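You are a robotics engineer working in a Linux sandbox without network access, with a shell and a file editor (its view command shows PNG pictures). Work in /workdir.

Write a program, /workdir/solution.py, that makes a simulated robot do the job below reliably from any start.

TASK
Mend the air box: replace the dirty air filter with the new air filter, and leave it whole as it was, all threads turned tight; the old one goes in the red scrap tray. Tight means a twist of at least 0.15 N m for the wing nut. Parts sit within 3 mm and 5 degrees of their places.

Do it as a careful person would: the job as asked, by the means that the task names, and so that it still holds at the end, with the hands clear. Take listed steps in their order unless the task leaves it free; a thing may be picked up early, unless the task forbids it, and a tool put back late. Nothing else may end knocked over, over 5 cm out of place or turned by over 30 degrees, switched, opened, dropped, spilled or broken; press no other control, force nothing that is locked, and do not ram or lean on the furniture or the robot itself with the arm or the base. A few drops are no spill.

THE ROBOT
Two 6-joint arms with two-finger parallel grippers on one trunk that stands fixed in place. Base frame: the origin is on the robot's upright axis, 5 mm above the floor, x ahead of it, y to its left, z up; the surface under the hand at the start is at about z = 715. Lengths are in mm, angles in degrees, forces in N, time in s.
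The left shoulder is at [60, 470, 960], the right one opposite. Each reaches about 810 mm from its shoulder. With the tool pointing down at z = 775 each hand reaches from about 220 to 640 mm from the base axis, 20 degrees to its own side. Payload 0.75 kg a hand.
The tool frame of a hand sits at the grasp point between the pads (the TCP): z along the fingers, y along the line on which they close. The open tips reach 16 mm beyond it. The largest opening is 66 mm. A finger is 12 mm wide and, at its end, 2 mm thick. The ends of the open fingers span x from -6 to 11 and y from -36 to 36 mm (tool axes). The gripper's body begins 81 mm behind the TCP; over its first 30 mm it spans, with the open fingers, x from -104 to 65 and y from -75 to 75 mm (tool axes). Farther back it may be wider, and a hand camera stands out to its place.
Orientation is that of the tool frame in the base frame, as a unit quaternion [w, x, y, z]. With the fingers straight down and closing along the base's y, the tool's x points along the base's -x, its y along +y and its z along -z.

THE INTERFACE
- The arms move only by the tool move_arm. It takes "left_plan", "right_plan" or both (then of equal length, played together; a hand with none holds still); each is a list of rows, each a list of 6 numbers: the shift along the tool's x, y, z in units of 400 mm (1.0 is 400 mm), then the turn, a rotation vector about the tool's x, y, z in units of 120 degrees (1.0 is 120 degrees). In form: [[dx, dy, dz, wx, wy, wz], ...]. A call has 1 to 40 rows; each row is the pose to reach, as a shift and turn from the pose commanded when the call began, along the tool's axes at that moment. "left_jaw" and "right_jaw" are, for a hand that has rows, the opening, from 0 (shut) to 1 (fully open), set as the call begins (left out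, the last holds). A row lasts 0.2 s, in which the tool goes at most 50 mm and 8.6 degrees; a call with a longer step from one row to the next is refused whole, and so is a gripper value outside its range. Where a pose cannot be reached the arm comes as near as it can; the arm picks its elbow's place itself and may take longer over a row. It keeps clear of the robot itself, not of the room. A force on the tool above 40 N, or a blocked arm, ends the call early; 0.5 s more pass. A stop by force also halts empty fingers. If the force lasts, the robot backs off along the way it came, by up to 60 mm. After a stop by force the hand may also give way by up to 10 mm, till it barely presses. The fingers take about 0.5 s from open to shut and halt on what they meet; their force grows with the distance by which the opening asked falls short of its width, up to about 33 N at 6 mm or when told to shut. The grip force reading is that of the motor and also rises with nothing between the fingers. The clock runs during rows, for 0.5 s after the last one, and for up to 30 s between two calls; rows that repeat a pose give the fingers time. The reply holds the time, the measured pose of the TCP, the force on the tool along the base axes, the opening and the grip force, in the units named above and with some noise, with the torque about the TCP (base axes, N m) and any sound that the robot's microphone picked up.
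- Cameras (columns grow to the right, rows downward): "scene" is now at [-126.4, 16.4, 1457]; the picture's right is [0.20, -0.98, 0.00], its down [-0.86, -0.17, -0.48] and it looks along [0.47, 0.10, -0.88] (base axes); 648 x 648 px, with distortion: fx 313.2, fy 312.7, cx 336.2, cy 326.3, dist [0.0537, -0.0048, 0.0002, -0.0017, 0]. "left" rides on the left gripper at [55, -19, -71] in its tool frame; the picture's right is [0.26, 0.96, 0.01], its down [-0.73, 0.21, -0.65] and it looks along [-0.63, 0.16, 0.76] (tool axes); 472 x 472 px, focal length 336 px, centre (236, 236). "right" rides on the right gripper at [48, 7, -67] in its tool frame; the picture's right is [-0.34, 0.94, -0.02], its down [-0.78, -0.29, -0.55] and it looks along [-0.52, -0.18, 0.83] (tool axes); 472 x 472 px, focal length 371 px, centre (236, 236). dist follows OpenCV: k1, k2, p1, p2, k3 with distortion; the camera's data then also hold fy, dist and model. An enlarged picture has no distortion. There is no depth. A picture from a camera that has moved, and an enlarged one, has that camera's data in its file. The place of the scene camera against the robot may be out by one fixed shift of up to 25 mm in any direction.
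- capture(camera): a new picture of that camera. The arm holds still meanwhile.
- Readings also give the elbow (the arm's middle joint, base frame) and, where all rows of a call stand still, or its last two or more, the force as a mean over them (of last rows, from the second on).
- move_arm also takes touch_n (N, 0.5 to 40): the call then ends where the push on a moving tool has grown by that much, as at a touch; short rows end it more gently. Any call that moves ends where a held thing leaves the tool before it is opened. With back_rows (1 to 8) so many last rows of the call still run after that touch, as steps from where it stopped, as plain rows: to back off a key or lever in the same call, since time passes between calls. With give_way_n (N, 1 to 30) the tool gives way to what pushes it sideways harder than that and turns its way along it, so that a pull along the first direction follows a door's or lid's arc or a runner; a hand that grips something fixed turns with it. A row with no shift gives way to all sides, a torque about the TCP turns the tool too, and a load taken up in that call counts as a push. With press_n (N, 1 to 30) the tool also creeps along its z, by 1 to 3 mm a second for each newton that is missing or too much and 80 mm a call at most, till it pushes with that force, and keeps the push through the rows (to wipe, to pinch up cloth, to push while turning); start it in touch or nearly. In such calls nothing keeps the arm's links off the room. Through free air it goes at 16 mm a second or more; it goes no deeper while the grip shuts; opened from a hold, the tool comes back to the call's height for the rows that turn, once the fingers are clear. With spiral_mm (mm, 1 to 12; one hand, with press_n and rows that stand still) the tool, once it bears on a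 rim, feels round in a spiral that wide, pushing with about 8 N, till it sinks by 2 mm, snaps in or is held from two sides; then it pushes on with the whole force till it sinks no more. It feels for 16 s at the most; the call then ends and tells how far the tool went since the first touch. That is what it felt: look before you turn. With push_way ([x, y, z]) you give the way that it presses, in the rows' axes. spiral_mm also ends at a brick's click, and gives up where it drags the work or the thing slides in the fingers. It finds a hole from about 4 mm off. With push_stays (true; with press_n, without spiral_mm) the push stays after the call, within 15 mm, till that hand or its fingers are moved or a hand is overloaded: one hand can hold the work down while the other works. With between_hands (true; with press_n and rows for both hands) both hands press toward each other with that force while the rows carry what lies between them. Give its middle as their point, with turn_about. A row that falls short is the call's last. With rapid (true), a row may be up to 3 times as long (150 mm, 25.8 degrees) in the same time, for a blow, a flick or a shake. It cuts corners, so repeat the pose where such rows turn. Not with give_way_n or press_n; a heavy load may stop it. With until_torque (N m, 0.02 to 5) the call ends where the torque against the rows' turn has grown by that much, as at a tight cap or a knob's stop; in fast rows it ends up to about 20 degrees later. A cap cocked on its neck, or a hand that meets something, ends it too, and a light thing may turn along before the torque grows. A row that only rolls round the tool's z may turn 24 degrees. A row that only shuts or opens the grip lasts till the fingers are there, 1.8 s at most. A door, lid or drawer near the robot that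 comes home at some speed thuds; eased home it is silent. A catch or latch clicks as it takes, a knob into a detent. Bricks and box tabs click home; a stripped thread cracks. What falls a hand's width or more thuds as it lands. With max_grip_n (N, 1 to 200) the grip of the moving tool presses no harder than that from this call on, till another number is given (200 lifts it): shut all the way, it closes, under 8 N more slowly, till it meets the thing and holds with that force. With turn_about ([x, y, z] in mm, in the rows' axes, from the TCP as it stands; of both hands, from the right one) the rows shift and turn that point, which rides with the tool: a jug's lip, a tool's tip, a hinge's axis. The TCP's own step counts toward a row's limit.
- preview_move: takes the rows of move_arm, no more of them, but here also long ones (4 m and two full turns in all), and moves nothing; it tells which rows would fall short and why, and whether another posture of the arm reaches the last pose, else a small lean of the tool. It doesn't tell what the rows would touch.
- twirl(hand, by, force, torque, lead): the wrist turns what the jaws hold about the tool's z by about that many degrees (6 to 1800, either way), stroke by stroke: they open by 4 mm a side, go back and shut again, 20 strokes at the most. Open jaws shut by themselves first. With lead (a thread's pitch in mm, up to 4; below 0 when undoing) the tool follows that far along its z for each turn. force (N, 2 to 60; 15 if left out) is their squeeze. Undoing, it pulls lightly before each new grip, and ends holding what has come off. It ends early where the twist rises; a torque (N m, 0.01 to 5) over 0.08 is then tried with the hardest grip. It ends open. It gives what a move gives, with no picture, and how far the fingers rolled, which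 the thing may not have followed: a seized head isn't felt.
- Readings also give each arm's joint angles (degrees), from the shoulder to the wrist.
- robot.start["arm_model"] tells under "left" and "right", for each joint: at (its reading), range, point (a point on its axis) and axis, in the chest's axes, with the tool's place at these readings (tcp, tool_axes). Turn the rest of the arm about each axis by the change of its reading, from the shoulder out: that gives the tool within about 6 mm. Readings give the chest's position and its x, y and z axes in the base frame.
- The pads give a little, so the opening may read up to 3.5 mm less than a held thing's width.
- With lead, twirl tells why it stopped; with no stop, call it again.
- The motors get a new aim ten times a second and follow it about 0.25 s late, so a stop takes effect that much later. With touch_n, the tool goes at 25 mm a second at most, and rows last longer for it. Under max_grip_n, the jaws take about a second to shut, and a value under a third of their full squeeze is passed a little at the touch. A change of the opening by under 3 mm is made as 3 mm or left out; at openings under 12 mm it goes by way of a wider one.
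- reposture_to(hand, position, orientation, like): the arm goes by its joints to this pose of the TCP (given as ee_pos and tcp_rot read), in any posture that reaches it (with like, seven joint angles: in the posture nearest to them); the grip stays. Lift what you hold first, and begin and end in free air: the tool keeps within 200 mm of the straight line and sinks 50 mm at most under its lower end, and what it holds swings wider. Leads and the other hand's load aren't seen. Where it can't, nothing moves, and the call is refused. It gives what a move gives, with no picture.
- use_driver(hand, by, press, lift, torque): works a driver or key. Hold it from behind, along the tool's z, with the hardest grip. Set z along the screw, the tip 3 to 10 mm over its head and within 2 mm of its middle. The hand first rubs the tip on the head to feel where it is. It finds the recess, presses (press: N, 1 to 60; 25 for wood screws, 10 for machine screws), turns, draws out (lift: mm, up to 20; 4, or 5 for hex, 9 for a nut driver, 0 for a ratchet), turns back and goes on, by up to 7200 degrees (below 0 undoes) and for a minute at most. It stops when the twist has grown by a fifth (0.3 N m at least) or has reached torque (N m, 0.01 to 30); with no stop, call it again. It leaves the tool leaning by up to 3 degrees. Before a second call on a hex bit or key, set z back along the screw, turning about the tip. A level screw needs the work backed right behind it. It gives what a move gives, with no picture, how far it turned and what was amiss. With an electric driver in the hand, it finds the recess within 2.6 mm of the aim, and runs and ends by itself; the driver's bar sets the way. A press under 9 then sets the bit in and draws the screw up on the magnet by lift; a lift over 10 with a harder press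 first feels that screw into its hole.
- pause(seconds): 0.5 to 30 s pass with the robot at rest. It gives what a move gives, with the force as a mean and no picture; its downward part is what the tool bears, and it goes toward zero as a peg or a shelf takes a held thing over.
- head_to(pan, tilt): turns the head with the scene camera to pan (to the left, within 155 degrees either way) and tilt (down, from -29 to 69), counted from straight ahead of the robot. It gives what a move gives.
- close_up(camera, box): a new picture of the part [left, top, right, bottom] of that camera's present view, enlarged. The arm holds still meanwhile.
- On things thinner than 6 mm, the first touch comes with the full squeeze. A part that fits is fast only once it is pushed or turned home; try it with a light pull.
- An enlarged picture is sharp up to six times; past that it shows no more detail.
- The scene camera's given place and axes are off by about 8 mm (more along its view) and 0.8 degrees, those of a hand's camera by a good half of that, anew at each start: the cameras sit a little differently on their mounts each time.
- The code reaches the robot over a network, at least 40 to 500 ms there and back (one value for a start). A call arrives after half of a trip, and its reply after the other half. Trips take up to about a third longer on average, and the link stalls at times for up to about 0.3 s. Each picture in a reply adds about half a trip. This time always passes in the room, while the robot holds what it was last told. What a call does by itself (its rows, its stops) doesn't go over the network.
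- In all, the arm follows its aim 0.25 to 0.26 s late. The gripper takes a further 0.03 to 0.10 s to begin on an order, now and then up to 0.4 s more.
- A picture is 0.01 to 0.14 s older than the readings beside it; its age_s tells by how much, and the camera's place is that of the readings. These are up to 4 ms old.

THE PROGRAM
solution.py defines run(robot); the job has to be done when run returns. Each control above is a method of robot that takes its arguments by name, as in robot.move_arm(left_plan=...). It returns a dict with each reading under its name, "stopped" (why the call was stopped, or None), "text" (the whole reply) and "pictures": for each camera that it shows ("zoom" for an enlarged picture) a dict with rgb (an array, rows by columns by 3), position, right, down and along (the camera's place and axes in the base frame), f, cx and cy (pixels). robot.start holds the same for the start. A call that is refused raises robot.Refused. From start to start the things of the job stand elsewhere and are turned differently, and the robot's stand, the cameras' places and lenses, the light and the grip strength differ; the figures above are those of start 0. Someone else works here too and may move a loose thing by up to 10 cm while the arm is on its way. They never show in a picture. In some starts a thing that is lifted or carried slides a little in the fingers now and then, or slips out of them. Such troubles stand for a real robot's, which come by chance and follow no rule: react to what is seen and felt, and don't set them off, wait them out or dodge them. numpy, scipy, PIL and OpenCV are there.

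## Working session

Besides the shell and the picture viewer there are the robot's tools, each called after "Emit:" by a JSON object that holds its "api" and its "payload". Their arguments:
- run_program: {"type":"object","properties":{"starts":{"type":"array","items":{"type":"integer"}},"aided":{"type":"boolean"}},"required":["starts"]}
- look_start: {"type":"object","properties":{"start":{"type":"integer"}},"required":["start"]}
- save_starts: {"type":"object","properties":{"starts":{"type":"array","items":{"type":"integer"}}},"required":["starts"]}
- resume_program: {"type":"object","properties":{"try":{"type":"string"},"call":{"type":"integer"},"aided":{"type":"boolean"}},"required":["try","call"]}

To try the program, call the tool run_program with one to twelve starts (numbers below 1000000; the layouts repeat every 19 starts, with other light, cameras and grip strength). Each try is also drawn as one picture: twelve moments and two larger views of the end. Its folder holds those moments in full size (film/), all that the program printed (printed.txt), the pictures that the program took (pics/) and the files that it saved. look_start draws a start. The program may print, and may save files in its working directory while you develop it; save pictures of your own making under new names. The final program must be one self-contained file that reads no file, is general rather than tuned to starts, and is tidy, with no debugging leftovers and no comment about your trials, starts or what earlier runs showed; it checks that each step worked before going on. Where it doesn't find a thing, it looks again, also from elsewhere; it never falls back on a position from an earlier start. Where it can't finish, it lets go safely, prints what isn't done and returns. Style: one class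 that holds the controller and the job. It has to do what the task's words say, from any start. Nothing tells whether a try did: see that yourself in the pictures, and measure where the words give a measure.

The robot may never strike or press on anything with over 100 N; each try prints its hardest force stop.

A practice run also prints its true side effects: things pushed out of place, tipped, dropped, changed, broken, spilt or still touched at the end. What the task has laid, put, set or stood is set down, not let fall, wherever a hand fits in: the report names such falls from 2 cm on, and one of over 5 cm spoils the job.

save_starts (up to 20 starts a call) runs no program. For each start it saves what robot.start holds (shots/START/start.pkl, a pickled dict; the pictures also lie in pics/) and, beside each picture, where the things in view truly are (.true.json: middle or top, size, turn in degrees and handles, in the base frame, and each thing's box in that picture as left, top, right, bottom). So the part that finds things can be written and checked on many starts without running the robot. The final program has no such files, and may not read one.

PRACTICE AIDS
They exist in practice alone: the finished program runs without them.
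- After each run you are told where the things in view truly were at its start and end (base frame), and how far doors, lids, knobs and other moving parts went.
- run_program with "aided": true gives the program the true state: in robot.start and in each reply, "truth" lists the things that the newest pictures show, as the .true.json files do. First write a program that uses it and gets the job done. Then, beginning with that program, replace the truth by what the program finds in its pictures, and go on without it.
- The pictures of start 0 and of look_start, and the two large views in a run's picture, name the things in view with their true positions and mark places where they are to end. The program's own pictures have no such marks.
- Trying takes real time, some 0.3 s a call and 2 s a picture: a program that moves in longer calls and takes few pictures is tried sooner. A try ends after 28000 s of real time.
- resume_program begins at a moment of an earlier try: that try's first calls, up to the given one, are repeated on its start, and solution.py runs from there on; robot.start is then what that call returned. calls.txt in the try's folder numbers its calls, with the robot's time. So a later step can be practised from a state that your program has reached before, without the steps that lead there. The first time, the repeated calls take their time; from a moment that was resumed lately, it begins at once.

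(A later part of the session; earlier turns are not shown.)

```bash
cd /workdir && sed -n 1,420p src/b_job.py
```

```text
# ---------------------------------------------------------------- the job

FAIR_FIT, GOOD_FIT = 0.45, 0.55
FLAT = [0.01] * 3     # the doubt about a known height and tilt
IMPOSSIBLE = 1e5      # cost of a pose that the arm cannot take
PAD_CENTRE = 4.5      # the pads lie this far along the tool's x from the roll axis
WING_SPAN = 30
THREAD = 6            # turns, and mm, from a nut's first bite to its seat
TIGHT = 0.46          # N m as read; covers all friction on top of the twist asked for
DECK_EDGE, DECK_TOP = 185, 835  # the robot's own deck
WING_GRASP = shift(z=20.5) @ turn(z=90) @ DOWN
PROBES = [(0, 0)] * 3 + [(radius * np.cos(angle), radius * np.sin(angle))
                         for radius, count in ((1.6, 6), (3.2, 10)) for angle in np.arange(count) * 2 * np.pi / count]
HAND = np.array([[x, y, z] for z, xs, ys in ((16, (5,), (-30, 30)), (-20, (-12, 18), (-45, 45)), (-55, (70,), (-25, 25)),
                                             (-81, (-104, -50, 0, 65), (-75, -25, 25, 75))) for x in xs for y in ys])


def thing(name, model, room, seat=None, **traits):
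    """What is known of a thing.

    room: half sizes of the table that it takes up, with the fingers. seat: its pose in the box.
    catch: how far over the seat it stops if it misses. lean: how far the tool may lean there.
    widths: the fingers' opening on it along each of its axes.
    grips, side_grips: the pads' poses on it when it stands and when it has toppled. rests, leanings: how
    it may lie on a level top, and on other things. where: "box", "tray", "table", "hand", "astray" if it
    came to lie elsewhere, or None if it has to be sought. spot: the table room set aside for it.
    """
    return SimpleNamespace(name=name, model=model, room=prism(*room, 10, 0, 0), seat=seat, pose=None, spot=None,
                           middle=shift(z=corners(model)[:, 2].max() / 2), **traits)


class AirBoxRepair:
    def __init__(self, robot):
        self.robot = robot
        self.state = dict(robot.start)
        self.arms = [self.new_arm(name) for name in ("left", "right")]
        self.held = self.hold = None  # the thing in the hand and its pose in the tool frame
        self.link = np.eye(4)         # from where the hand reckons the held thing to be to where it is seen
        self.views = []               # of the resting cameras, their poses corrected by the box
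        self.overview = self.table = self.tall = None
        self.drawn = np.zeros(6)      # how far the hands have slid and turned the box
        self.box = thing("air box", BASE, (115, 65), where="table")
        self.tray = thing("scrap tray", TRAY, (85, 65), where="table")
        self.cover = thing(
            "cover", COVER + HOLES, (90, 51), shift(z=40), where="box", catch=14, lean=8, widths=(30, 30, 0),
            grips=[shift(z=60)], side_grips=[], rests=[turn()],
            leanings=[turn(x, y) for x in (0, -18, 18, -36, 36) for y in (0, -18, 18)])
        self.old, self.new = self.filters = [thing(
            name, FILTER, (55, 42), shift(z=14), where=where, catch=6, lean=22, widths=(0, 47, 55),
            grips=[shift(z=48) @ turn(y=lean) for lean in (0, -7, 7, -14, 14)],
            side_grips=[shift(z=27.6) @ turn(x=side) @ shift(z=24) @ turn(y=lean)
                        for side in (90, -90) for lean in (0, -14, 14)],
            rests=[turn(x) for x in (0, 90, -90)],
            leanings=[turn(y=y) @ turn(x) for x in (0, -25, 25, -60, 60, -90, 90) for y in (0, -25, 25)])
            for name, where in (("dirty filter", "box"), ("new filter", "table"))]
        self.nuts = [thing(
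            name, NUT, (32, 22), shift(x, 0, 80 + THREAD), where="box", catch=5, lean=8, widths=(WING_SPAN, 13.5, 0),
            grips=[shift(z=18.5)],
            side_grips=[shift(z=10) @ turn(x=side * angle) @ turn(z=90) @ shift(z=12.5)
                        for side in (1, -1) for angle in range(60, 131, 10)],
            rests=[turn(x) for x in (0, 90, -90, 122, -122)],
            leanings=[turn(x) @ turn(z=roll) for x in (90, -90) for roll in (16, -16)])
            for name, x in (("first wing nut", 64), ("second wing nut", -64))]
        self.parts = [*self.filters, self.cover, *self.nuts]
        self.things = [self.box, self.tray, *self.parts]

    # ------------------------------------------------------------ moving an arm

    def new_arm(self, name):
        """skew: the tool's true turn against its readings. mount: the camera's shift against its data.

        view: the camera's picture from the arm's rest. out: whether the arm has left its rest.
        """
        model = self.state["arm_model"][name]
        chest = shift(*self.state["chest position"])
        shoulder = apply(chest, model["point"][1])
        return SimpleNamespace(name=name, model=model, chest=chest, shoulder=shoulder,
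                               tip=frame(model["tcp"], np.transpose(model["tool_axes"])),
                               view=None, command=None, bias=np.zeros((2, 6)), skew=np.eye(4), mount=np.eye(4), out=False)

    def call(self, control, **arguments):
        reply = getattr(self.robot, control)(**arguments)
        self.state.update(reply)
        return reply

    def reading(self, key):
        return self.state[f"{self.arm.name}_{key}"]

    def read_pose(self):
        return frame(self.reading("ee_pos"), Rotation.from_quat(np.roll(self.reading("tcp_rot"), -1)).as_matrix())

    def joints(self):
        return backward(self.arm, self.read_pose(), np.array(self.reading("joint angles"))[JOINTS])

    def tool(self):
        """Where the tool truly is."""
        return frame(self.reading("ee_pos"), self.arm.skew @ self.read_pose())

    def as_read(self, pose):
        return frame(pose[:3, 3], self.arm.skew.T @ pose)

    def reachable(self, pose, pivot=None):
        pose = within_reach(self.arm, self.as_read(pose), pivot)
        return frame(pose[:3, 3], self.arm.skew @ pose)

    def play(self, rows, **options):
        """Run rows given in mm and degrees, and notice if the held thing gets lost."""
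        arm = self.arm
        options[f"{arm.name}_plan"] = (np.array(rows) / [400, 400, 400, 120, 120, 120]).tolist()
        stopped = self.call("move_arm", **options)["stopped"]
        arm.command = self.read_pose() if stopped else arm.command @ shift(*rows[-1][:3]) @ turn(*rows[-1][3:])
        if self.held and (self.reading("opening") < 2 or "left the tool" in (stopped or "")):
            lost, self.held = self.held, None
            lost.pose, lost.where = self.tool() @ self.hold, None
            raise InterruptedError(f"the {lost.name} slipped out of the fingers")
        return stopped

    def command(self, poses):
        """Send the arm's aim through these poses."""
        aims = [self.arm.command]
        for pose in poses:
            step = inv(aims[-1]) @ pose
            count = int(max(norm(step[:3, 3]) / 48, norm(turn_of(step)) / 8)) + 1
            aims += [blend(aims[-1], pose, part) for part in np.arange(1, count + 1) / count]
        for first in range(1, len(aims), 22):
            rows = inv(self.arm.command) @ np.array(aims[first:first + 22])
            stopped = self.play([np.r_[row[:3, 3], turn_of(row)] for row in rows])
            if stopped:
                raise InterruptedError(f"the arm was stopped: {stopped}")

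    def move(self, goal, pace=30, learn=False):
        """Move the tool, aiming each joint ahead by its lag. In free air it can learn from the miss."""
        arm, course = self.arm, [self.joints()]
        for pose in path(arm, self.read_pose(), within_reach(arm, self.as_read(goal)), pace):
            course.append(backward(arm, pose, course[-1]))
        slack = [0.02, 0.025, 0.04, 0.06, 0.06, 0.1]
        ways = np.sign(course[-1] - course[0]) * (abs(course[-1] - course[0]) > slack)
        last, aims = course[0], []
        for angles in course[1:]:
            moving = abs(angles - last) > slack
            ways, last = np.where(moving, np.sign(angles - last), ways), np.where(moving, angles, last)
            if not aims:
                aims.append(course[0] + lag(arm, angles, ways))
            aims.append(angles + lag(arm, angles, ways))
        self.command([forward(arm, angles)[0] for angles in aims + aims[-1:]])
        if learn and not self.strained():
            arm.bias += np.clip(course[-1] - self.joints(), -0.6, 0.6) * np.where([ways < 0, ways > 0], 0.45, 0.2)

    def strained(self):
        """Whether the tool meets more force than the joints' friction explains."""
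        force = self.reading("wrist_force")
        return force[2] > 20 or norm(force) > 30

    def settle(self, goal, tolerance=1.0, pace=10):
        goal = self.reachable(goal)
        for _ in range(8):
            miss = inv(goal) @ self.tool()
            if max(norm(miss[:3, 3] * [1, 1, 0.6]), norm(turn_of(miss))) < tolerance:
                return
            self.move(goal, pace, learn=True)
            if self.strained():
                return

    def lower(self, goal, press=0):
        """Sink in short stages till press beyond the goal or a touch; returns the height left.

        Friction alone can hold the tool back or read as some newtons, but hardly both at once.
        """
        height = (self.tool() - goal)[2, 3]
        for aim in [*np.linspace(height, -press, int(abs(height + press) / 5) + 2)[1:], -press - 3, -press - 6]:
            if aim < -press and height < 3:
                break
            self.move(shift(z=aim) @ goal, 2.5)
            height, force = (self.tool() - goal)[2, 3], self.reading("wrist_force")[2]
            if force > (7.5 if height - aim > 3 else 14) or height - aim > 14:
                break
        return height

    def travel(self, goal, pace=30):
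        """Go up, across and down, no higher than it takes to clear what lies on the way."""
        start, goal = self.tool(), self.reachable(goal)
        points = np.vstack([HAND[:2], corners(self.held.model, self.hold)]) if self.held else HAND[:2]
        poses, chart = [start] + path(self.arm, start, goal, 25), grown(self.heights(), 15)
        hang = max(pose[2, 3] - apply(pose, points)[:, 2].min() for pose in poses)
        height = chart[footprint(np.vstack([apply(pose, points) for pose in poses]))].max()
        height += hang + (38 if self.held else 20)
        for pose in poses:
            body = apply(pose, HAND)
            height = max(height, pose[2, 3] + (sample(chart, cells(body)) + 10 - body[:, 2]).max())
        if start[2, 3] < height - 4:
            self.move(shift(z=height - start[2, 3]) @ start, pace / 3)
        self.move(shift(z=max(height - goal[2, 3], 0)) @ goal, pace)

    def ease(self):
        """Aim where the tool is, so that the arm pushes no way."""
        angles = self.joints()
        self.command([forward(self.arm, angles + lag(self.arm, angles, 0))[0]])

    def spin(self, angle, pace=23, **options):
        """Roll the wrist alone; positive is anticlockwise from above."""
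        count = int(np.ceil(abs(angle) / pace)) or 1
        stopped = self.play([[0, 0, 0, 0, 0, -angle * k / count] for k in range(1, count + 1)], **options)
        if stopped:
            self.ease()
        return stopped

    def jaws(self, opening):
        self.play([[0.0] * 6], **{f"{self.arm.name}_jaw": opening / 66})

    def roll(self, pose):
        return stance(self.arm, self.as_read(pose))[3]

    def porch(self):
        """A high pose between the arm's rest and the work."""
        way = self.box.pose[:2, 3] - self.arm.shoulder[:2]
        return shift(*(self.arm.shoulder + [*(380 * way / norm(way)), 70])) @ DOWN

    def rest(self):
        """A pose aside of the work, from which the hand's camera sees the box past the fingertips."""
        shoulder = self.arm.shoulder
        wrist = shoulder + [190, 30 * np.sign(shoulder[1]), 290]
        way = (self.box.pose[:3, 3] if self.overview else [400, 0, shoulder[2] - 240]) - wrist
        heading, slant = np.degrees(np.arctan2([way[1], norm(way[:2])], [way[0], -way[2]]))
        return shift(*wrist) @ turn(z=heading) @ turn(y=12 - slant) @ DOWN @ shift(z=TOOL_LENGTH)

    def stow(self):
        """Take the arm to its rest, out of the scene camera's view and of the other arm's way."""
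        arm = self.arm
        if arm.out:
            self.travel(self.porch(), 40)
        if arm.out or not arm.view:
            rest = self.rest()
            self.call("reposture_to", hand=arm.name, position=rest[:3, 3].tolist(),
                      orientation=np.roll(Rotation.from_matrix(rest[:3, :3]).as_quat(), 1).tolist())
            arm.command, arm.out = rest, False
            self.play([[0.0] * 6] * 4, **({} if self.held else {f"{arm.name}_jaw": 1}))
            arm.view = self.hand_picture()

    def use(self, arm):
        if arm is not self.arm:
            self.stow()
            self.arm = arm
        if not arm.out:
            arm.out, self.views = True, [view for view in self.views if view.camera != arm.name]
            self.move(self.porch(), 40)

    # ------------------------------------------------------------ looking

    def overlook(self):
        """The scene camera's whole view, free of distortion."""
        size = len(self.robot.start["pictures"]["scene"]["rgb"])
        return picture(self.call("close_up", camera="scene", box=[0, 0, size, size])["pictures"]["zoom"], "scene")

    def close_up(self, view, pose, span):
        """A new, enlarged picture around a pose, from a camera that has not moved since this view."""
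        whole, size = moved(view.whole, view.fix), len(view.whole.clear)
        half = np.clip(span * whole.focal / norm((pose - whole.pose)[:3, 3]), size / 12, size / 2)
        middle = np.clip(project(whole, pose[:3, 3]), half, size - half)
        reply = self.call("close_up", camera=view.camera, box=[int(edge) for edge in (*(middle - half), *(middle + half))])
        return moved(picture(reply["pictures"]["zoom"], view.camera, view.whole), view.fix)

    def hand_picture(self, mask=True):
        name = self.arm.name
        pic = picture(self.call("capture", camera=name)["pictures"][name], name)
        pic.pose = self.tool() @ self.arm.mount @ inv(self.read_pose()) @ pic.pose
        if mask:
            hide(pic, fingers(self.reading("opening")), self.tool())
        return pic

    def registered(self, view, known):
        """A resting camera's view with its pose corrected by the box; the scene camera tells where the box stands."""
        better = view
        for span, step in ((140, 5), (20, 2)):
            pic = self.screen(self.close_up(better, self.box.pose @ shift(z=35), 120 + span), self.box, self.box.pose)
            doubt = [8, 8, 2, 0.5, 0.5, 6] if view.camera in known else [8, 8, 8, step, step, 6]
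            seen, quality = match([pic], self.model_of(self.box), turned(self.box.pose, 6, 3), span, step, doubt, 8)
            if quality < FAIR_FIT:
                return view
            ray = (seen - pic.pose)[:3, 3]
            if view.camera == "scene":
                self.note(self.box, level(shift(*ray * (self.box.pose - seen)[2, 3] / ray[2]) @ seen))
            aim = Rotation.align_vectors((self.box.pose - pic.pose)[:3, 3], ray)[0].as_rotvec(degrees=True)
            better = moved(better, nudged(np.eye(4), np.r_[0, 0, 0, aim], pic.pose[:3, 3]))
        self.views.append(moved(view.whole, self.box.pose @ inv(seen) @ pic.fix))
        return self.views[-1]

    def step_back(self):
        """Rest the arms, so that all three cameras see the box."""
        self.stow()
        known, self.views = [view.camera for view in self.views], []
        self.overview = self.registered(self.overview, known)
        for arm in self.arms:
            arm.view = self.registered(arm.view, known)
        if not self.views:
            self.lose(self.box)

    @staticmethod
    def lose(item):
        item.where = None
        raise InterruptedError(f"the {item.name} is not where it was")

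    def model_of(self, item):
        """A thing as it looks now: the box with what is on it, and a filter that is no redder than the tray."""
        if item.model is FILTER and self.table is not None and apart(item.pose, self.tray.pose) < 130:
            return [(points, None if cue is None else CONTRAST, layer) for points, cue, layer in FILTER]
        if item is not self.box:
            return item.model
        shut = self.cover.where in ("box", None)
        model = BASE + placed(self.cover.model, self.cover.seat, cue=self.cover.where) * shut
        if any(part.where == "box" for part in self.filters) and not shut:
            model += placed(FILTER, self.new.seat, cue=False)  # it has too much play to go by
        for nut in self.nuts:
            model += placed(NUT[:1] if nut.where == "box" else stud(8 if shut else 29), nut.seat @ shift(z=-THREAD))
        return model

    def screen(self, pic, item, pose):
        """Leave out of a picture the things that stand between the camera and a thing at this pose."""
        place, line = footprint([pose[:3, 3]]), footprint([pose[:3, 3], pic.pose[:3, 3]])
        for other in self.things:
            if other is not item and other.where in ("table", "tray", "astray"):
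                for points, _, _ in placed(self.model_of(other), other.pose):
                    top, patch = points[points[:, 2] > points[:, 2].max() - 1], footprint(points)
                    if top[0, 2] > pose[2, 3] + 12 and (patch & line).any():
                        mouth = silhouette(pic, 0.9 * top + 0.1 * top.mean(0)) & (patch & place).any()
                        pic.clear[silhouette(pic, points) & ~mouth] = 0
        return pic

    def note(self, item, pose):
        """Keep a thing's pose; what is on the box goes with the box."""
        item.pose = pose
        for part in self.parts:
            if item is self.box and part.where == "box":
                twist = yaw_of(inv(pose) @ part.pose) if part.model is NUT and part.pose is not None else 0
                part.pose = pose @ part.seat @ turn(z=twist)

    def sight(self, item, span=8, spin=6, tilt=2.0, pic=None):
        """Find a thing near its known pose with the hand's camera.

        The things stand level, so a small tilt in the picture is the hand's own.
        """
        pic = pic or self.hand_picture()
        step = min(1.5 + span / 12, 2.5 if item.model is NUT else 6)
        pose, quality = match([pic], self.model_of(item), turned(item.pose, spin, 15 if item.model is NUT else 6),
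                              span, step, [6, 6, 3 + span / 8, tilt, tilt, 6])
        if quality < GOOD_FIT:
            return False
        if tilt >= 1 and tilt_of(pose) < (10 if item is self.box else 3.5):
            change = np.r_[0, 0, 0, -lean_of(pose)]
            pose, pic.pose = (nudged(seen, change, self.tool()[:3, 3]) for seen in (pose, pic.pose))
            self.arm.skew = nudged(self.arm.skew, change)
        self.note(item, pose)
        return True

    def expect(self, item, span=8, spin=6, tilt=2.0):
        """Sight a thing, further afield if it has been moved."""
        pic = self.hand_picture()
        for other in self.parts:
            if other is not item and other.model is item.model and other.where:
                length, width, height = corners(other.model).max(0)
                hide(pic, [(prism(length + 8, width + 8, 5, 0, height), None, 0)], other.pose)
        if not (self.sight(item, span, spin, tilt, pic) or self.sight(item, 120, 90, tilt, pic)):
            self.lose(item)
        return pic

    def sight_hold(self):
        """See how the held thing sits in the fingers; tells whether it could be made out."""
        pics = [moved(self.hand_picture(), inv(self.tool()))]
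        self.held.pose = self.tool() @ self.hold
        model = self.model_of(self.held)
        hold, quality = match(pics, model, turned(self.hold, 20, 5), 4, 1.5, [3, 1, 3, 0.3, 2, 4])
        if quality < 0.7:
            slides = [shift(z=sink) @ turn(y=tip) @ turn(z=twist) @ self.hold
                      for sink in range(-4, 17, 4) for tip in range(-24, 25, 8) for twist in (-10, 0, 10)]
            hold, quality = match(pics, model, [hold] + slides, 8, 2, [4, 1, 4, 0.5, 5, 5])
        if quality >= GOOD_FIT:
            self.hold = hold
        return quality >= GOOD_FIT

    def watch(self, view, guess):
        """Where a resting camera sees the held part against the box, or None."""
        item, tool, hand = self.held, guess @ inv(self.hold), fingers(self.reading("opening"))
        pic = self.close_up(view, *((guess, 80) if item.model is NUT else (self.box.pose @ shift(z=50), 145)))
        hide(pic, PALM, tool)
        around = self.screen(moved(pic, np.eye(4)), self.box, self.box.pose)
        hide(around, placed(item.model, self.hold) + hand, tool)
        box, quality = fit([around], self.model_of(self.box), self.box.pose, [4, 4, *FLAT, 3])
        if quality < FAIR_FIT:
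            return None
        self.box.where = "table"
        if item.model is NUT:
            return self.watch_nut(pic, guess, box, placed(hand, inv(self.hold)))
        hide(pic, hand, tool)
        if item.model is FILTER:
            self.screen(pic, item, guess)
        seen, quality = match([pic], item.model, [guess], 12, 2, [4, 4, 0.01, 2, 2, 3])
        return self.box.pose @ inv(box) @ seen if quality > GOOD_FIT else None

    def watch_nut(self, pic, guess, box, hand):
        """Find the held nut by the fingertips round it, then by itself, and place it against its very stud."""
        both = NUT + [(points, cue, layer + 10) for points, cue, layer in hand]
        rough = match([pic], both, [guess], 12, 2, [4, 4, *FLAT, 1])[0]
        hide(pic, min(hand[:2], hand[2:], key=lambda finger: norm(corners(finger, rough) - pic.pose[:3, 3])), rough)
        seen, quality = fit([pic], NUT, rough, [1.5, 1.5, *FLAT, 2])
        if quality < GOOD_FIT:
            return None
        hide(pic, both, seen)
        foot = box @ self.held.seat @ shift(z=-THREAD)
        found, quality = fit([pic], stud(8), foot, [0.5, 0.5, *FLAT, 0.01], (5, 3, 3))
        return self.box.pose @ inv(box) @ (foot @ inv(found) if quality > GOOD_FIT else np.eye(4)) @ seen

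    def observe(self):
        """Move the held part's reckoned pose to where the resting cameras' rays meet; tells whether any saw it."""
        reckoned = self.tool() @ self.hold
        guess, self.box.where = self.link @ reckoned, None
        sightings = [(view, seen) for view in self.views for seen in [self.watch(view, guess)] if seen is not None]
        if not self.box.where:
            self.lose(self.box)
```

```bash
cd /workdir && sed -n 420,790p src/b_job.py
```

```text
            self.lose(self.box)
        weight, pull, middle = np.diag([0.1, 0.1, 1, 0.2, 0.2, 0.2]), np.zeros(6), (guess @ self.held.middle)[:3, 3]
        for view, seen in sightings:
            ray = middle - view.pose[:3, 3]
            along = np.outer(ray, ray) / (ray @ ray)
            trust = block_diag(6 * (np.eye(3) - along), 0.5 * np.eye(3) + 4 * along)
            weight += trust
            pull += trust @ np.r_[(seen @ self.held.middle)[:3, 3] - middle, turn_of(seen @ inv(guess))]
        self.link = nudged(guess, np.linalg.solve(weight, pull), middle) @ inv(reckoned)
        return bool(sightings)

    def view_box(self, span=15, spin=6):
        """Look at the whole box from over one of its ends."""
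        views = [self.reachable(self.box.pose @ turn(z=yaw) @ shift(z=190) @ DOWN @ shift(x=35), self.box.pose[:3, 3])
                 for yaw in (0, 180)]
        self.travel(min(views, key=lambda view: abs(self.roll(view))))
        return self.expect(self.box, span, spin)

    def spot(self, item, pic, guesses, span, step):
        """Search a picture for a thing that stands on the table, and check the likely places in enlargements."""
        model, best = self.model_of(item), (None, GOOD_FIT)
        doubt = [8, 8, 12 if self.box.pose is None else 0.05, 0.1, 0.1, 8]
        for guess in search([pic], model, guesses, span, step):
            found = match([self.close_up(pic, guess @ shift(z=30), 150)], model, turned(guess, 12, 6), 25, 3, doubt)
            best = max(best, found, key=lambda result: result[1])
            if best[1] > 0.72:
                break
        if best[0] is not None:
            self.note(item, level(best[0]))
        return best[0] is not None

    def survey(self):
        """With the arms aside, find the things and the free table."""
        for arm in self.arms:
            self.arm = arm
            self.stow()

        def spotted(item):
            table_z = self.arm.shoulder[2] - 240 if self.box.pose is None else self.box.pose[2, 3]
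            guesses = [shift(470, y, table_z) @ turn(z=yaw) for y in (-270, 270) for yaw in range(0, 180, 10)]
            return self.spot(item, self.overview, guesses, 270, 8)

        for pan, tilt in ((0, 55), (25, 48), (-25, 48)):
            self.call("head_to", pan=pan, tilt=tilt)
            self.overview = self.overlook()
            missing = [item.name for item in (self.box, self.new, self.tray) if not spotted(item)]
            if not missing:
                break
        else:
            raise RuntimeError(f"cannot find the {' and the '.join(missing)}")
        self.chart_table()
        seen = self.box.pose
        for arm in sorted(self.arms, key=lambda each: -norm(each.shoulder - seen[:3, 3])):
            self.calibrate(arm, yaw_of(seen))
        self.stow()
        found = self.box.pose
        self.spot(self.box, self.close_up(self.overview, seen, 200), [seen], 30, 6)
        if apart(self.box.pose, seen) > 10:
            raise InterruptedError("the air box has been moved")
        change = shift(*(found - seen)[:3, 3])
        self.overview = moved(self.overview, change)
        for item in (self.box, self.new, self.tray):
            self.note(item, change @ item.pose)
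        hide(self.overview.whole, DECK, inv(change))
        self.chart_table()
        return True

    def calibrate(self, arm, box_yaw):
        """Place the hand's camera by the fingertips in its picture, and level and align the hand by the box."""
        self.use(arm)
        best = (arm.mount, 0.0)
        bearing = stance(arm, self.box.pose @ DOWN)[1]
        for roll in (0, 70, -70, 140):
            view = shift(*self.box.pose[:3, 3]) @ turn(z=bearing + roll) @ shift(z=175) @ DOWN @ shift(x=50)
            self.travel(self.reachable(view, self.box.pose[:3, 3]))
            pose, quality = match([self.hand_picture(mask=False)], fingers(self.reading("opening")),
                                  [self.tool() @ shift(z=depth) for depth in range(-14, 15, 2)], 15, 1,
                                  [5, 5, 5, 0.005, 0.005, 0.005])
            best = max(best, (inv(pose) @ self.tool() @ arm.mount, quality), key=lambda result: result[1])
            if quality > 0.85:
                break
        arm.mount = shift(*best[0][:3, 3])
        self.view_box(span=50, spin=12)
        change = np.r_[0, 0, 0, 0, 0, wrap(box_yaw - yaw_of(self.box.pose))]
        arm.skew = nudged(arm.skew, change)
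        self.note(self.box, nudged(self.box.pose, change, self.tool()[:3, 3]))

    def seek(self, item):
        """The pose of a part that was let go, dropped or moved: sought where it was last, and ever further around."""
        model = self.model_of(item)
        size, step = (80, 2.5) if item.model is NUT else (130, 6)
        floor = shift(*(item.pose @ item.middle)[:2, 3], self.box.pose[2, 3]) @ turn(z=yaw_of(item.pose))
        twins = [other.pose for other in self.parts if other.model is item.model and other.where]

        def look(pose, span):
            return [self.screen(self.close_up(view, pose, span), item, pose) for view in self.views]

        def lying(attitudes):
            return [pose for attitude in attitudes for pose in turned(floor, 84, 12) @ resting(item.model, attitude)]

        best = match(look(item.pose, size), model, [shift(z=-drop) @ item.pose for drop in (0, 4, 8)], 12, 2, [5] * 6)
        for span, rises in ((130, [0]), (75, range(0, 81, 10 if item.model is NUT else 16)), (330, [0])):
            if best[1] > 0.65:
                break
            pics = [self.close_up(view, floor, span + size - 40) for view in self.views]
            guesses = [floor] if item.model is NUT else lying(item.leanings if len(rises) > 1 else item.rests)
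            guesses = [shift(z=rise) @ guess for rise in rises for guess in guesses]
            for place in search(pics, LUMP if item.model is NUT else model, guesses, span, step):
                if best[1] <= 0.65 and all(apart(place, twin) > 20 for twin in twins):
                    ways = [shift(*((place - pose) @ item.middle)[:3, 3]) @ pose for pose in lying(item.rests + item.leanings)]
                    found = match(look(place, size), model, [place] + ways, 3 * step, 0.6 * step, [5, 5, 5, 8, 8, 8], 8)
                    best = max(best, found, key=lambda result: result[1])
        if best[1] < GOOD_FIT:
            raise RuntimeError(f"cannot find the {item.name}")
        return best[0]

    def find(self, item):
        """Find a thing with the arms aside, and note where it rests."""
        item.where = None
        if item.seat is None:
            self.stow()
            if not any(self.spot(item, self.close_up(view, item.pose, span + 100), turned(item.pose, 80, 10), span, 6)
                       for span in (130, 300) for view in (self.overview, *self.views)):
                raise RuntimeError(f"cannot find the {item.name}")
            item.where = "table"
            return
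        self.step_back()
        item.pose, item.where = self.seek(item), "astray"
        error, in_tray = inv(self.box.pose @ item.seat) @ item.pose, inv(self.tray.pose) @ item.pose @ item.middle
        if item.model is NUT:
            seated = norm(error[:2, 3]) < 3 and error[2, 3] < 2.5 and tilt_of(error) < 15
        else:
            seated = norm(error[:3, 3]) < 3.3 and max(tilt_of(error), abs(wrap(yaw_of(error), 180))) < 3.3
        if seated:
            item.where = "box"
        elif (abs(in_tray[:3, 3]) < [75, 55, 43]).all():
            item.where = "tray"

    # ------------------------------------------------------------ planning

    def chart_table(self):
        """Chart the bare table: the smooth area that the things stand on, and what the box hides or shades of it."""
        pic = self.overview
        pixels = project(pic, np.dstack([GRID, np.full(GRID.shape[:2], self.box.pose[2, 3])]))

        def behind(item, margin=50):
            shapes = [silhouette(pic, part[0]) for part in placed(self.model_of(item), item.pose)]
            hidden = sample(np.float32(np.any(shapes, axis=0)), pixels) > 0.5
            return grown(hidden, 20) + grown(footprint(apply(item.pose, item.room)), margin) > 0

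        shades = cv2.GaussianBlur(np.dstack([sample(pic.planes[cue], pixels) for cue in (LIGHT, RED, BLUE)]), (0, 0), 0.8)
        smooth = cv2.morphologyEx(shades, cv2.MORPH_GRADIENT, np.ones((3, 3))).max(2) < 0.13
        smooth &= GRID[..., 0] > DECK_EDGE + 70  # the deck hides what is nearer
        standing = (self.box, self.tray, self.new)
        between = smooth & footprint(np.vstack([apply(item.pose, item.room) for item in standing]))
        between &= ~np.any([behind(item, 0) for item in standing], axis=0)
        smooth &= (shades - np.median(shades[between], axis=0) < [0.33, 0.2, 0.2]).all(2)
        labels = cv2.connectedComponents(np.uint8(smooth), connectivity=4)[1]
        bare = np.isin(labels, np.flatnonzero(np.bincount(labels[between & smooth]) > 25))
        self.table = bare | behind(self.box) & footprint(np.vstack([GRID[bare], apply(self.box.pose, self.box.room)[:, :2]]))
        unknown = ~(self.table | behind(self.tray) | behind(self.new)) & (np.cumsum(bare, 1) > 0)
        self.tall = grown(grown(~unknown, 30) == 0, 30) > 0

    def heights(self, planning=False):
        """A chart of how high things reach; for planning, with large strange things and with things yet to be parked."""
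        table_z = self.box.pose[2, 3]
        chart = np.where(self.table, table_z, table_z + 45)
        chart[GRID[..., 0] <= DECK_EDGE] = DECK_TOP
        if planning:
            chart[self.tall] = table_z + 180
        for item in self.things:
            poses = [item.pose] * (item.where not in (None, "hand"))
            for pose in poses + [item.spot] * (planning and item is self.cover and item.spot is not None):
                for points, _, _ in placed(self.model_of(item), pose):
                    chart = np.maximum(chart, footprint(points) * points[:, 2].max())
        return np.float32(chart)

    def grasps(self, grips):
        """Each arm with each tool pose that puts the pads on one of these grips."""
        tools = [grip @ turn(z=flip) @ DOWN @ shift(x=-PAD_CENTRE) for grip in grips for flip in (0, 180)]
        return list(itertools.product(self.arms, tools))

    @staticmethod
    def strain(arm, tools, heights, most_lean, most_excess):
        """What each tool pose costs in stretch, roll, lean and nearness to other things."""
        axes = arm.skew[:3, :3].T @ tools[:, :3, :3]
        wrists = tools[:, :3, 3] - TOOL_LENGTH * axes[:, :, 2] - arm.shoulder
        excess = np.maximum(norm(wrists + [0, 0, 20], axis=1) - EASY_REACH, norm(wrists, axis=1) + 3 - full_reach(wrists))
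        rolls = abs(wrap(np.degrees(np.arctan2(axes[:, 1, 0] + axes[:, 0, 1], axes[:, 0, 0] - axes[:, 1, 1])
                                    - np.arctan2(-wrists[:, 1], -wrists[:, 0]))))
        straight = (axes[:, :, 2] * wrists).sum(1) / norm(wrists, axis=1) > 0.65
        points = HAND[6:] @ tools[:, :3, :3].transpose(0, 2, 1) + tools[:, None, :3, 3]
        crowding = np.clip(sample(heights, cells(points)) + 10 - points[..., 2], 0, 25).sum(1)
        leans = np.degrees(np.arccos(np.clip(-tools[:, 2, 2], -1, 1)))
        barred = ((excess > most_excess) | (excess < -380) | (rolls > ROLL_LIMIT - 10) | straight
                  | (leans > most_lean) | (leans > 24) & (crowding > 15))
        return (0.5 * np.maximum(excess + 50, 0) + 10 * np.maximum(excess, 0) + 0.05 * rolls + 3 * crowding
                + leans * (3 + leans / 12) + IMPOSSIBLE * barred)

    def free_spots(self, item, near, arms):
        """Poses on the bare table with room for a thing and about within these arms' reach, and their costs."""
        free = self.table.copy()
        for other in self.things:
            lying = other.where in ("table", "astray")
            reserved = other.spot is not None and not (other.model is item.model is FILTER)
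            for pose in ([other.pose] * lying + [other.spot] * reserved) * (other is not item):
                free &= ~footprint(apply(pose, other.room))
        clearance = cv2.distanceTransform(np.uint8(free), cv2.DIST_L2, 3) * CELL
        places = GRID[::2, ::2]
        stretch = np.max([norm(places - arm.shoulder[:2], axis=2) for arm in arms], axis=0)
        found = [] if item.spot is None else [(150, *item.spot[:2, 3], yaw_of(item.spot))]
        for yaw in range(0, 180, 15):
            rim = np.int32(np.round(apply(turn(z=yaw), item.room)[:, :2] / CELL) + 24)
            shape = cv2.fillConvexPoly(np.zeros((49, 49), np.uint8), cv2.convexHull(rim), 1)
            margin = cv2.erode(clearance, shape)[::2, ::2]
            cost = (0.2 * norm(places - near[:2, 3], axis=2) + 2 * np.maximum(30 - margin, 0)
                    + 0.3 * np.maximum(stretch - 540, 0))
            usable = (margin > 0) & (stretch < EASY_REACH + 3.5 * (item.lean - 8))
            found += [(price, *place, yaw) for price, place in zip(cost[usable], places[usable])]
        found = sorted(found)[:1500]
        poses = [shift(x, y, self.box.pose[2, 3]) @ turn(z=yaw + flip) for _, x, y, yaw in found for flip in (0, 180)]
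        return np.reshape(poses, (-1, 4, 4)), np.repeat([entry[0] for entry in found], 2)

    def route(self, item, where):
        """The arm, grasp and goal that take a thing to a place, or to the table for another grasp to go on from.

        Returns these and the kind of place of that goal.
        """
        heights = grown(self.heights(planning=True), 15)

        def costs(options, poses, most_lean=62, most_excess=0):
            return np.array([self.strain(arm, np.array(poses) @ grasp, heights, most_lean, most_excess)
                             for arm, grasp in options])

        source = self.tool() @ self.hold if item is self.held else item.pose
        toppled = bool(tilt_of(source) > 48)
        if item is self.held:
            starts, taking = [(self.arm, inv(self.hold))], np.zeros((1, 1))
        else:
            starts = self.grasps(item.grips + item.side_grips * toppled)
            taking = costs(starts, [source], 50, 0 if item.where == "box" else 110)

        def cheapest(kind, poses, extra, *limits):
            swings = np.degrees(np.arccos(np.clip(np.array(poses)[:, :3, 0] @ source[:3, 0], -1, 1)))
            total = taking + costs(starts, poses, *limits) + 0.1 * swings + extra
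            if not total.size or total.min() >= IMPOSSIBLE:
                return None
            start, goal = np.unravel_index(total.argmin(), total.shape)
            return *starts[start], poses[goal], kind

        plan, near, arms = None, source, [starts[taking.argmin()][0]]
        onward, giving = self.grasps(item.grips), None
        if where != "table":
            goals, extra = self.goals(item, where)
            limits = (35, 110) if where == "tray" else (item.lean, 5 * (item is self.held))
            toward = (self.overview.pose - goals[0])[:2, 3]
            facing = np.array([toward / norm(toward) @ (np.array(goals) @ grasp)[:, :2, :2] for _, grasp in starts])
            hiding = -40 * abs(facing).min(2) - 8 * facing[..., 0]  # what the hand hides from the scene camera
            plan = cheapest(where, goals, extra + hiding, *limits)
            giving = costs(onward, goals, *limits).min(1, keepdims=True)
            near, arms = goals[0], arms + [onward[giving.argmin()][0]]
        if not plan and toppled:
            spots, extra = (np.concatenate(each) for each in zip(*(self.free_spots(item, source, [arm]) for arm in self.arms)))
            tipped, lying = (np.vstack([spots @ resting(item.model, turn(tilt)) for tilt in tilts])
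                             for tilts in ((30, -30), (90, -90)))
            plan = cheapest("astray", tipped, np.tile(extra, 2))
            if not plan and item.side_grips and len(spots):
                steep = self.grasps([grip for grip in item.side_grips if item.model is FILTER or tilt_of(grip) < 65])
                righting = costs(steep, tipped).min(1, keepdims=True) + costs(steep, lying, 50)
                plan = cheapest("astray", lying, np.tile(extra, 2) + righting.min(0))
        elif not plan:
            spots, extra = self.free_spots(item, near, arms)
            plan = cheapest("table", spots, extra + (0 if giving is None else (giving + costs(onward, spots)).min(0)))
        if not plan:
            raise RuntimeError(f"there is no way to take the {item.name} to the {where}")
        return plan

    def goals(self, item, where):
        """The poses that a thing may end at in the box or in the tray, and their costs."""
        if where == "box":
            period = 15 if item.model is NUT else 180 if item.model is FILTER else 360
            return [self.box.pose @ item.seat @ turn(z=yaw) for yaw in range(0, 360, period)], 0
        inside = [(x, y, yaw, resting(item.model, rest)) for x in (-15, 0, 15) for y in (-15, 0, 15)
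                  for yaw in range(0, 360, 15) for rest in item.rests if abs(y) + 23 * abs(np.sin(np.radians(yaw))) < 24]
        return ([self.tray.pose @ shift(x, y, 4) @ turn(z=yaw) @ rest for x, y, yaw, rest in inside],
                [abs(x) + 2 * abs(y) + 50 * abs(np.sin(np.radians(yaw))) for x, y, yaw, _ in inside])

    def reserve_spots(self):
        """Set table room aside for all that has to be put down; tells whether the job can be done so."""
        for part in self.parts:
            part.spot = None
        try:
            for part, where in zip(self.parts, ("tray", "box", "table", "table", "table")):
                goal, kind = self.route(part, where)[2:]
                part.spot = goal if kind == "table" else None
        except RuntimeError:
            return False
        return True

    def stretch(self, arm, pose):
        """How far the wrist is from the shoulder with the tool upright over a nut at this pose."""
        return norm(pose[:3, 3] + [0, 0, 40] + TOOL_LENGTH * arm.skew[2, :3] - arm.shoulder)

    def working_place(self):
        """The nearest place for the box at which the hands can do the job."""
        home = self.box.pose
        for move in sorted(itertools.product(range(-150, 151, 10), repeat=2), key=norm):
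            pose, margin = shift(*move) @ home, 12 * any(move)
            if any(min(self.stretch(arm, pose @ nut.seat) for arm in self.arms) > EASY_REACH - margin for nut in self.nuts):
                continue
            swept = footprint(np.vstack([apply(each, self.box.room) for each in (home, pose)]))
            if (swept & ~self.table).any():
                continue
            self.note(self.box, pose)
            workable = self.reserve_spots()
            self.note(self.box, home)
            if workable:
                return pose
        raise RuntimeError("the box cannot be brought within reach")

    # ------------------------------------------------------------ handling

    def close_in(self, item, grasp, gap=66):
        """Bring the open fingers round a thing, looking at it on the way."""
        planned = item.pose
        if self.reading("opening") < 63:
            self.jaws(66)
        view = self.reachable(planned @ grasp @ shift(20, 0, -75), planned[:3, 3])
        self.travel(view)
        self.settle(view, 8, 20)
        self.expect(item, 30, 12)
        if apart(item.pose, planned) > 35 or norm(turn_of(item.pose @ inv(planned))) > 20:
            raise InterruptedError(f"the {item.name} lies otherwise than planned for")
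        self.settle(item.pose @ grasp @ shift(z=-36), 3)
        if gap < 66:
            self.jaws(gap)
        self.expect(item)
        goal = self.reachable(item.pose @ grasp)
        if apart(goal @ shift(z=-27), self.tool()) > 22:
            raise InterruptedError(f"the {item.name} has moved")
        self.settle(goal @ shift(z=-27), 2)
        for depth in (18, 9, 0):
            height = self.lower(goal @ shift(z=-depth))
            if height > (5 if depth else 6):
                raise InterruptedError(f"the fingers met something at the {item.name}")
        self.settle(shift(z=height * (height > 2.5)) @ goal)

    def holds(self, width):
        return abs(self.reading("opening") - width) < 4

    def grip(self, width):
        self.jaws(0)
        return self.holds(width)

    def take(self, item):
        """Note that a thing is in the fingers, which have drawn it to their middle."""
        self.held, self.hold, item.where = item, inv(self.tool()) @ item.pose, "hand"
        middle = (self.hold @ item.middle)[:3, 3]
        across = self.hold[:3, abs(self.hold[1, :3]).argmax()]
        squaring = np.degrees(np.arcsin(np.cross(across, [0, np.sign(across[1]), 0])))
        self.hold = nudged(self.hold, np.r_[0, -middle[1], 0, squaring], middle)

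    def release(self):
        item, self.held = self.held, None
        item.pose, item.where = self.tool() @ self.hold, "table"
        self.ease()
        self.let_go()

    def let_go(self):
        self.jaws(min(self.reading("opening") + 20, 66))
```

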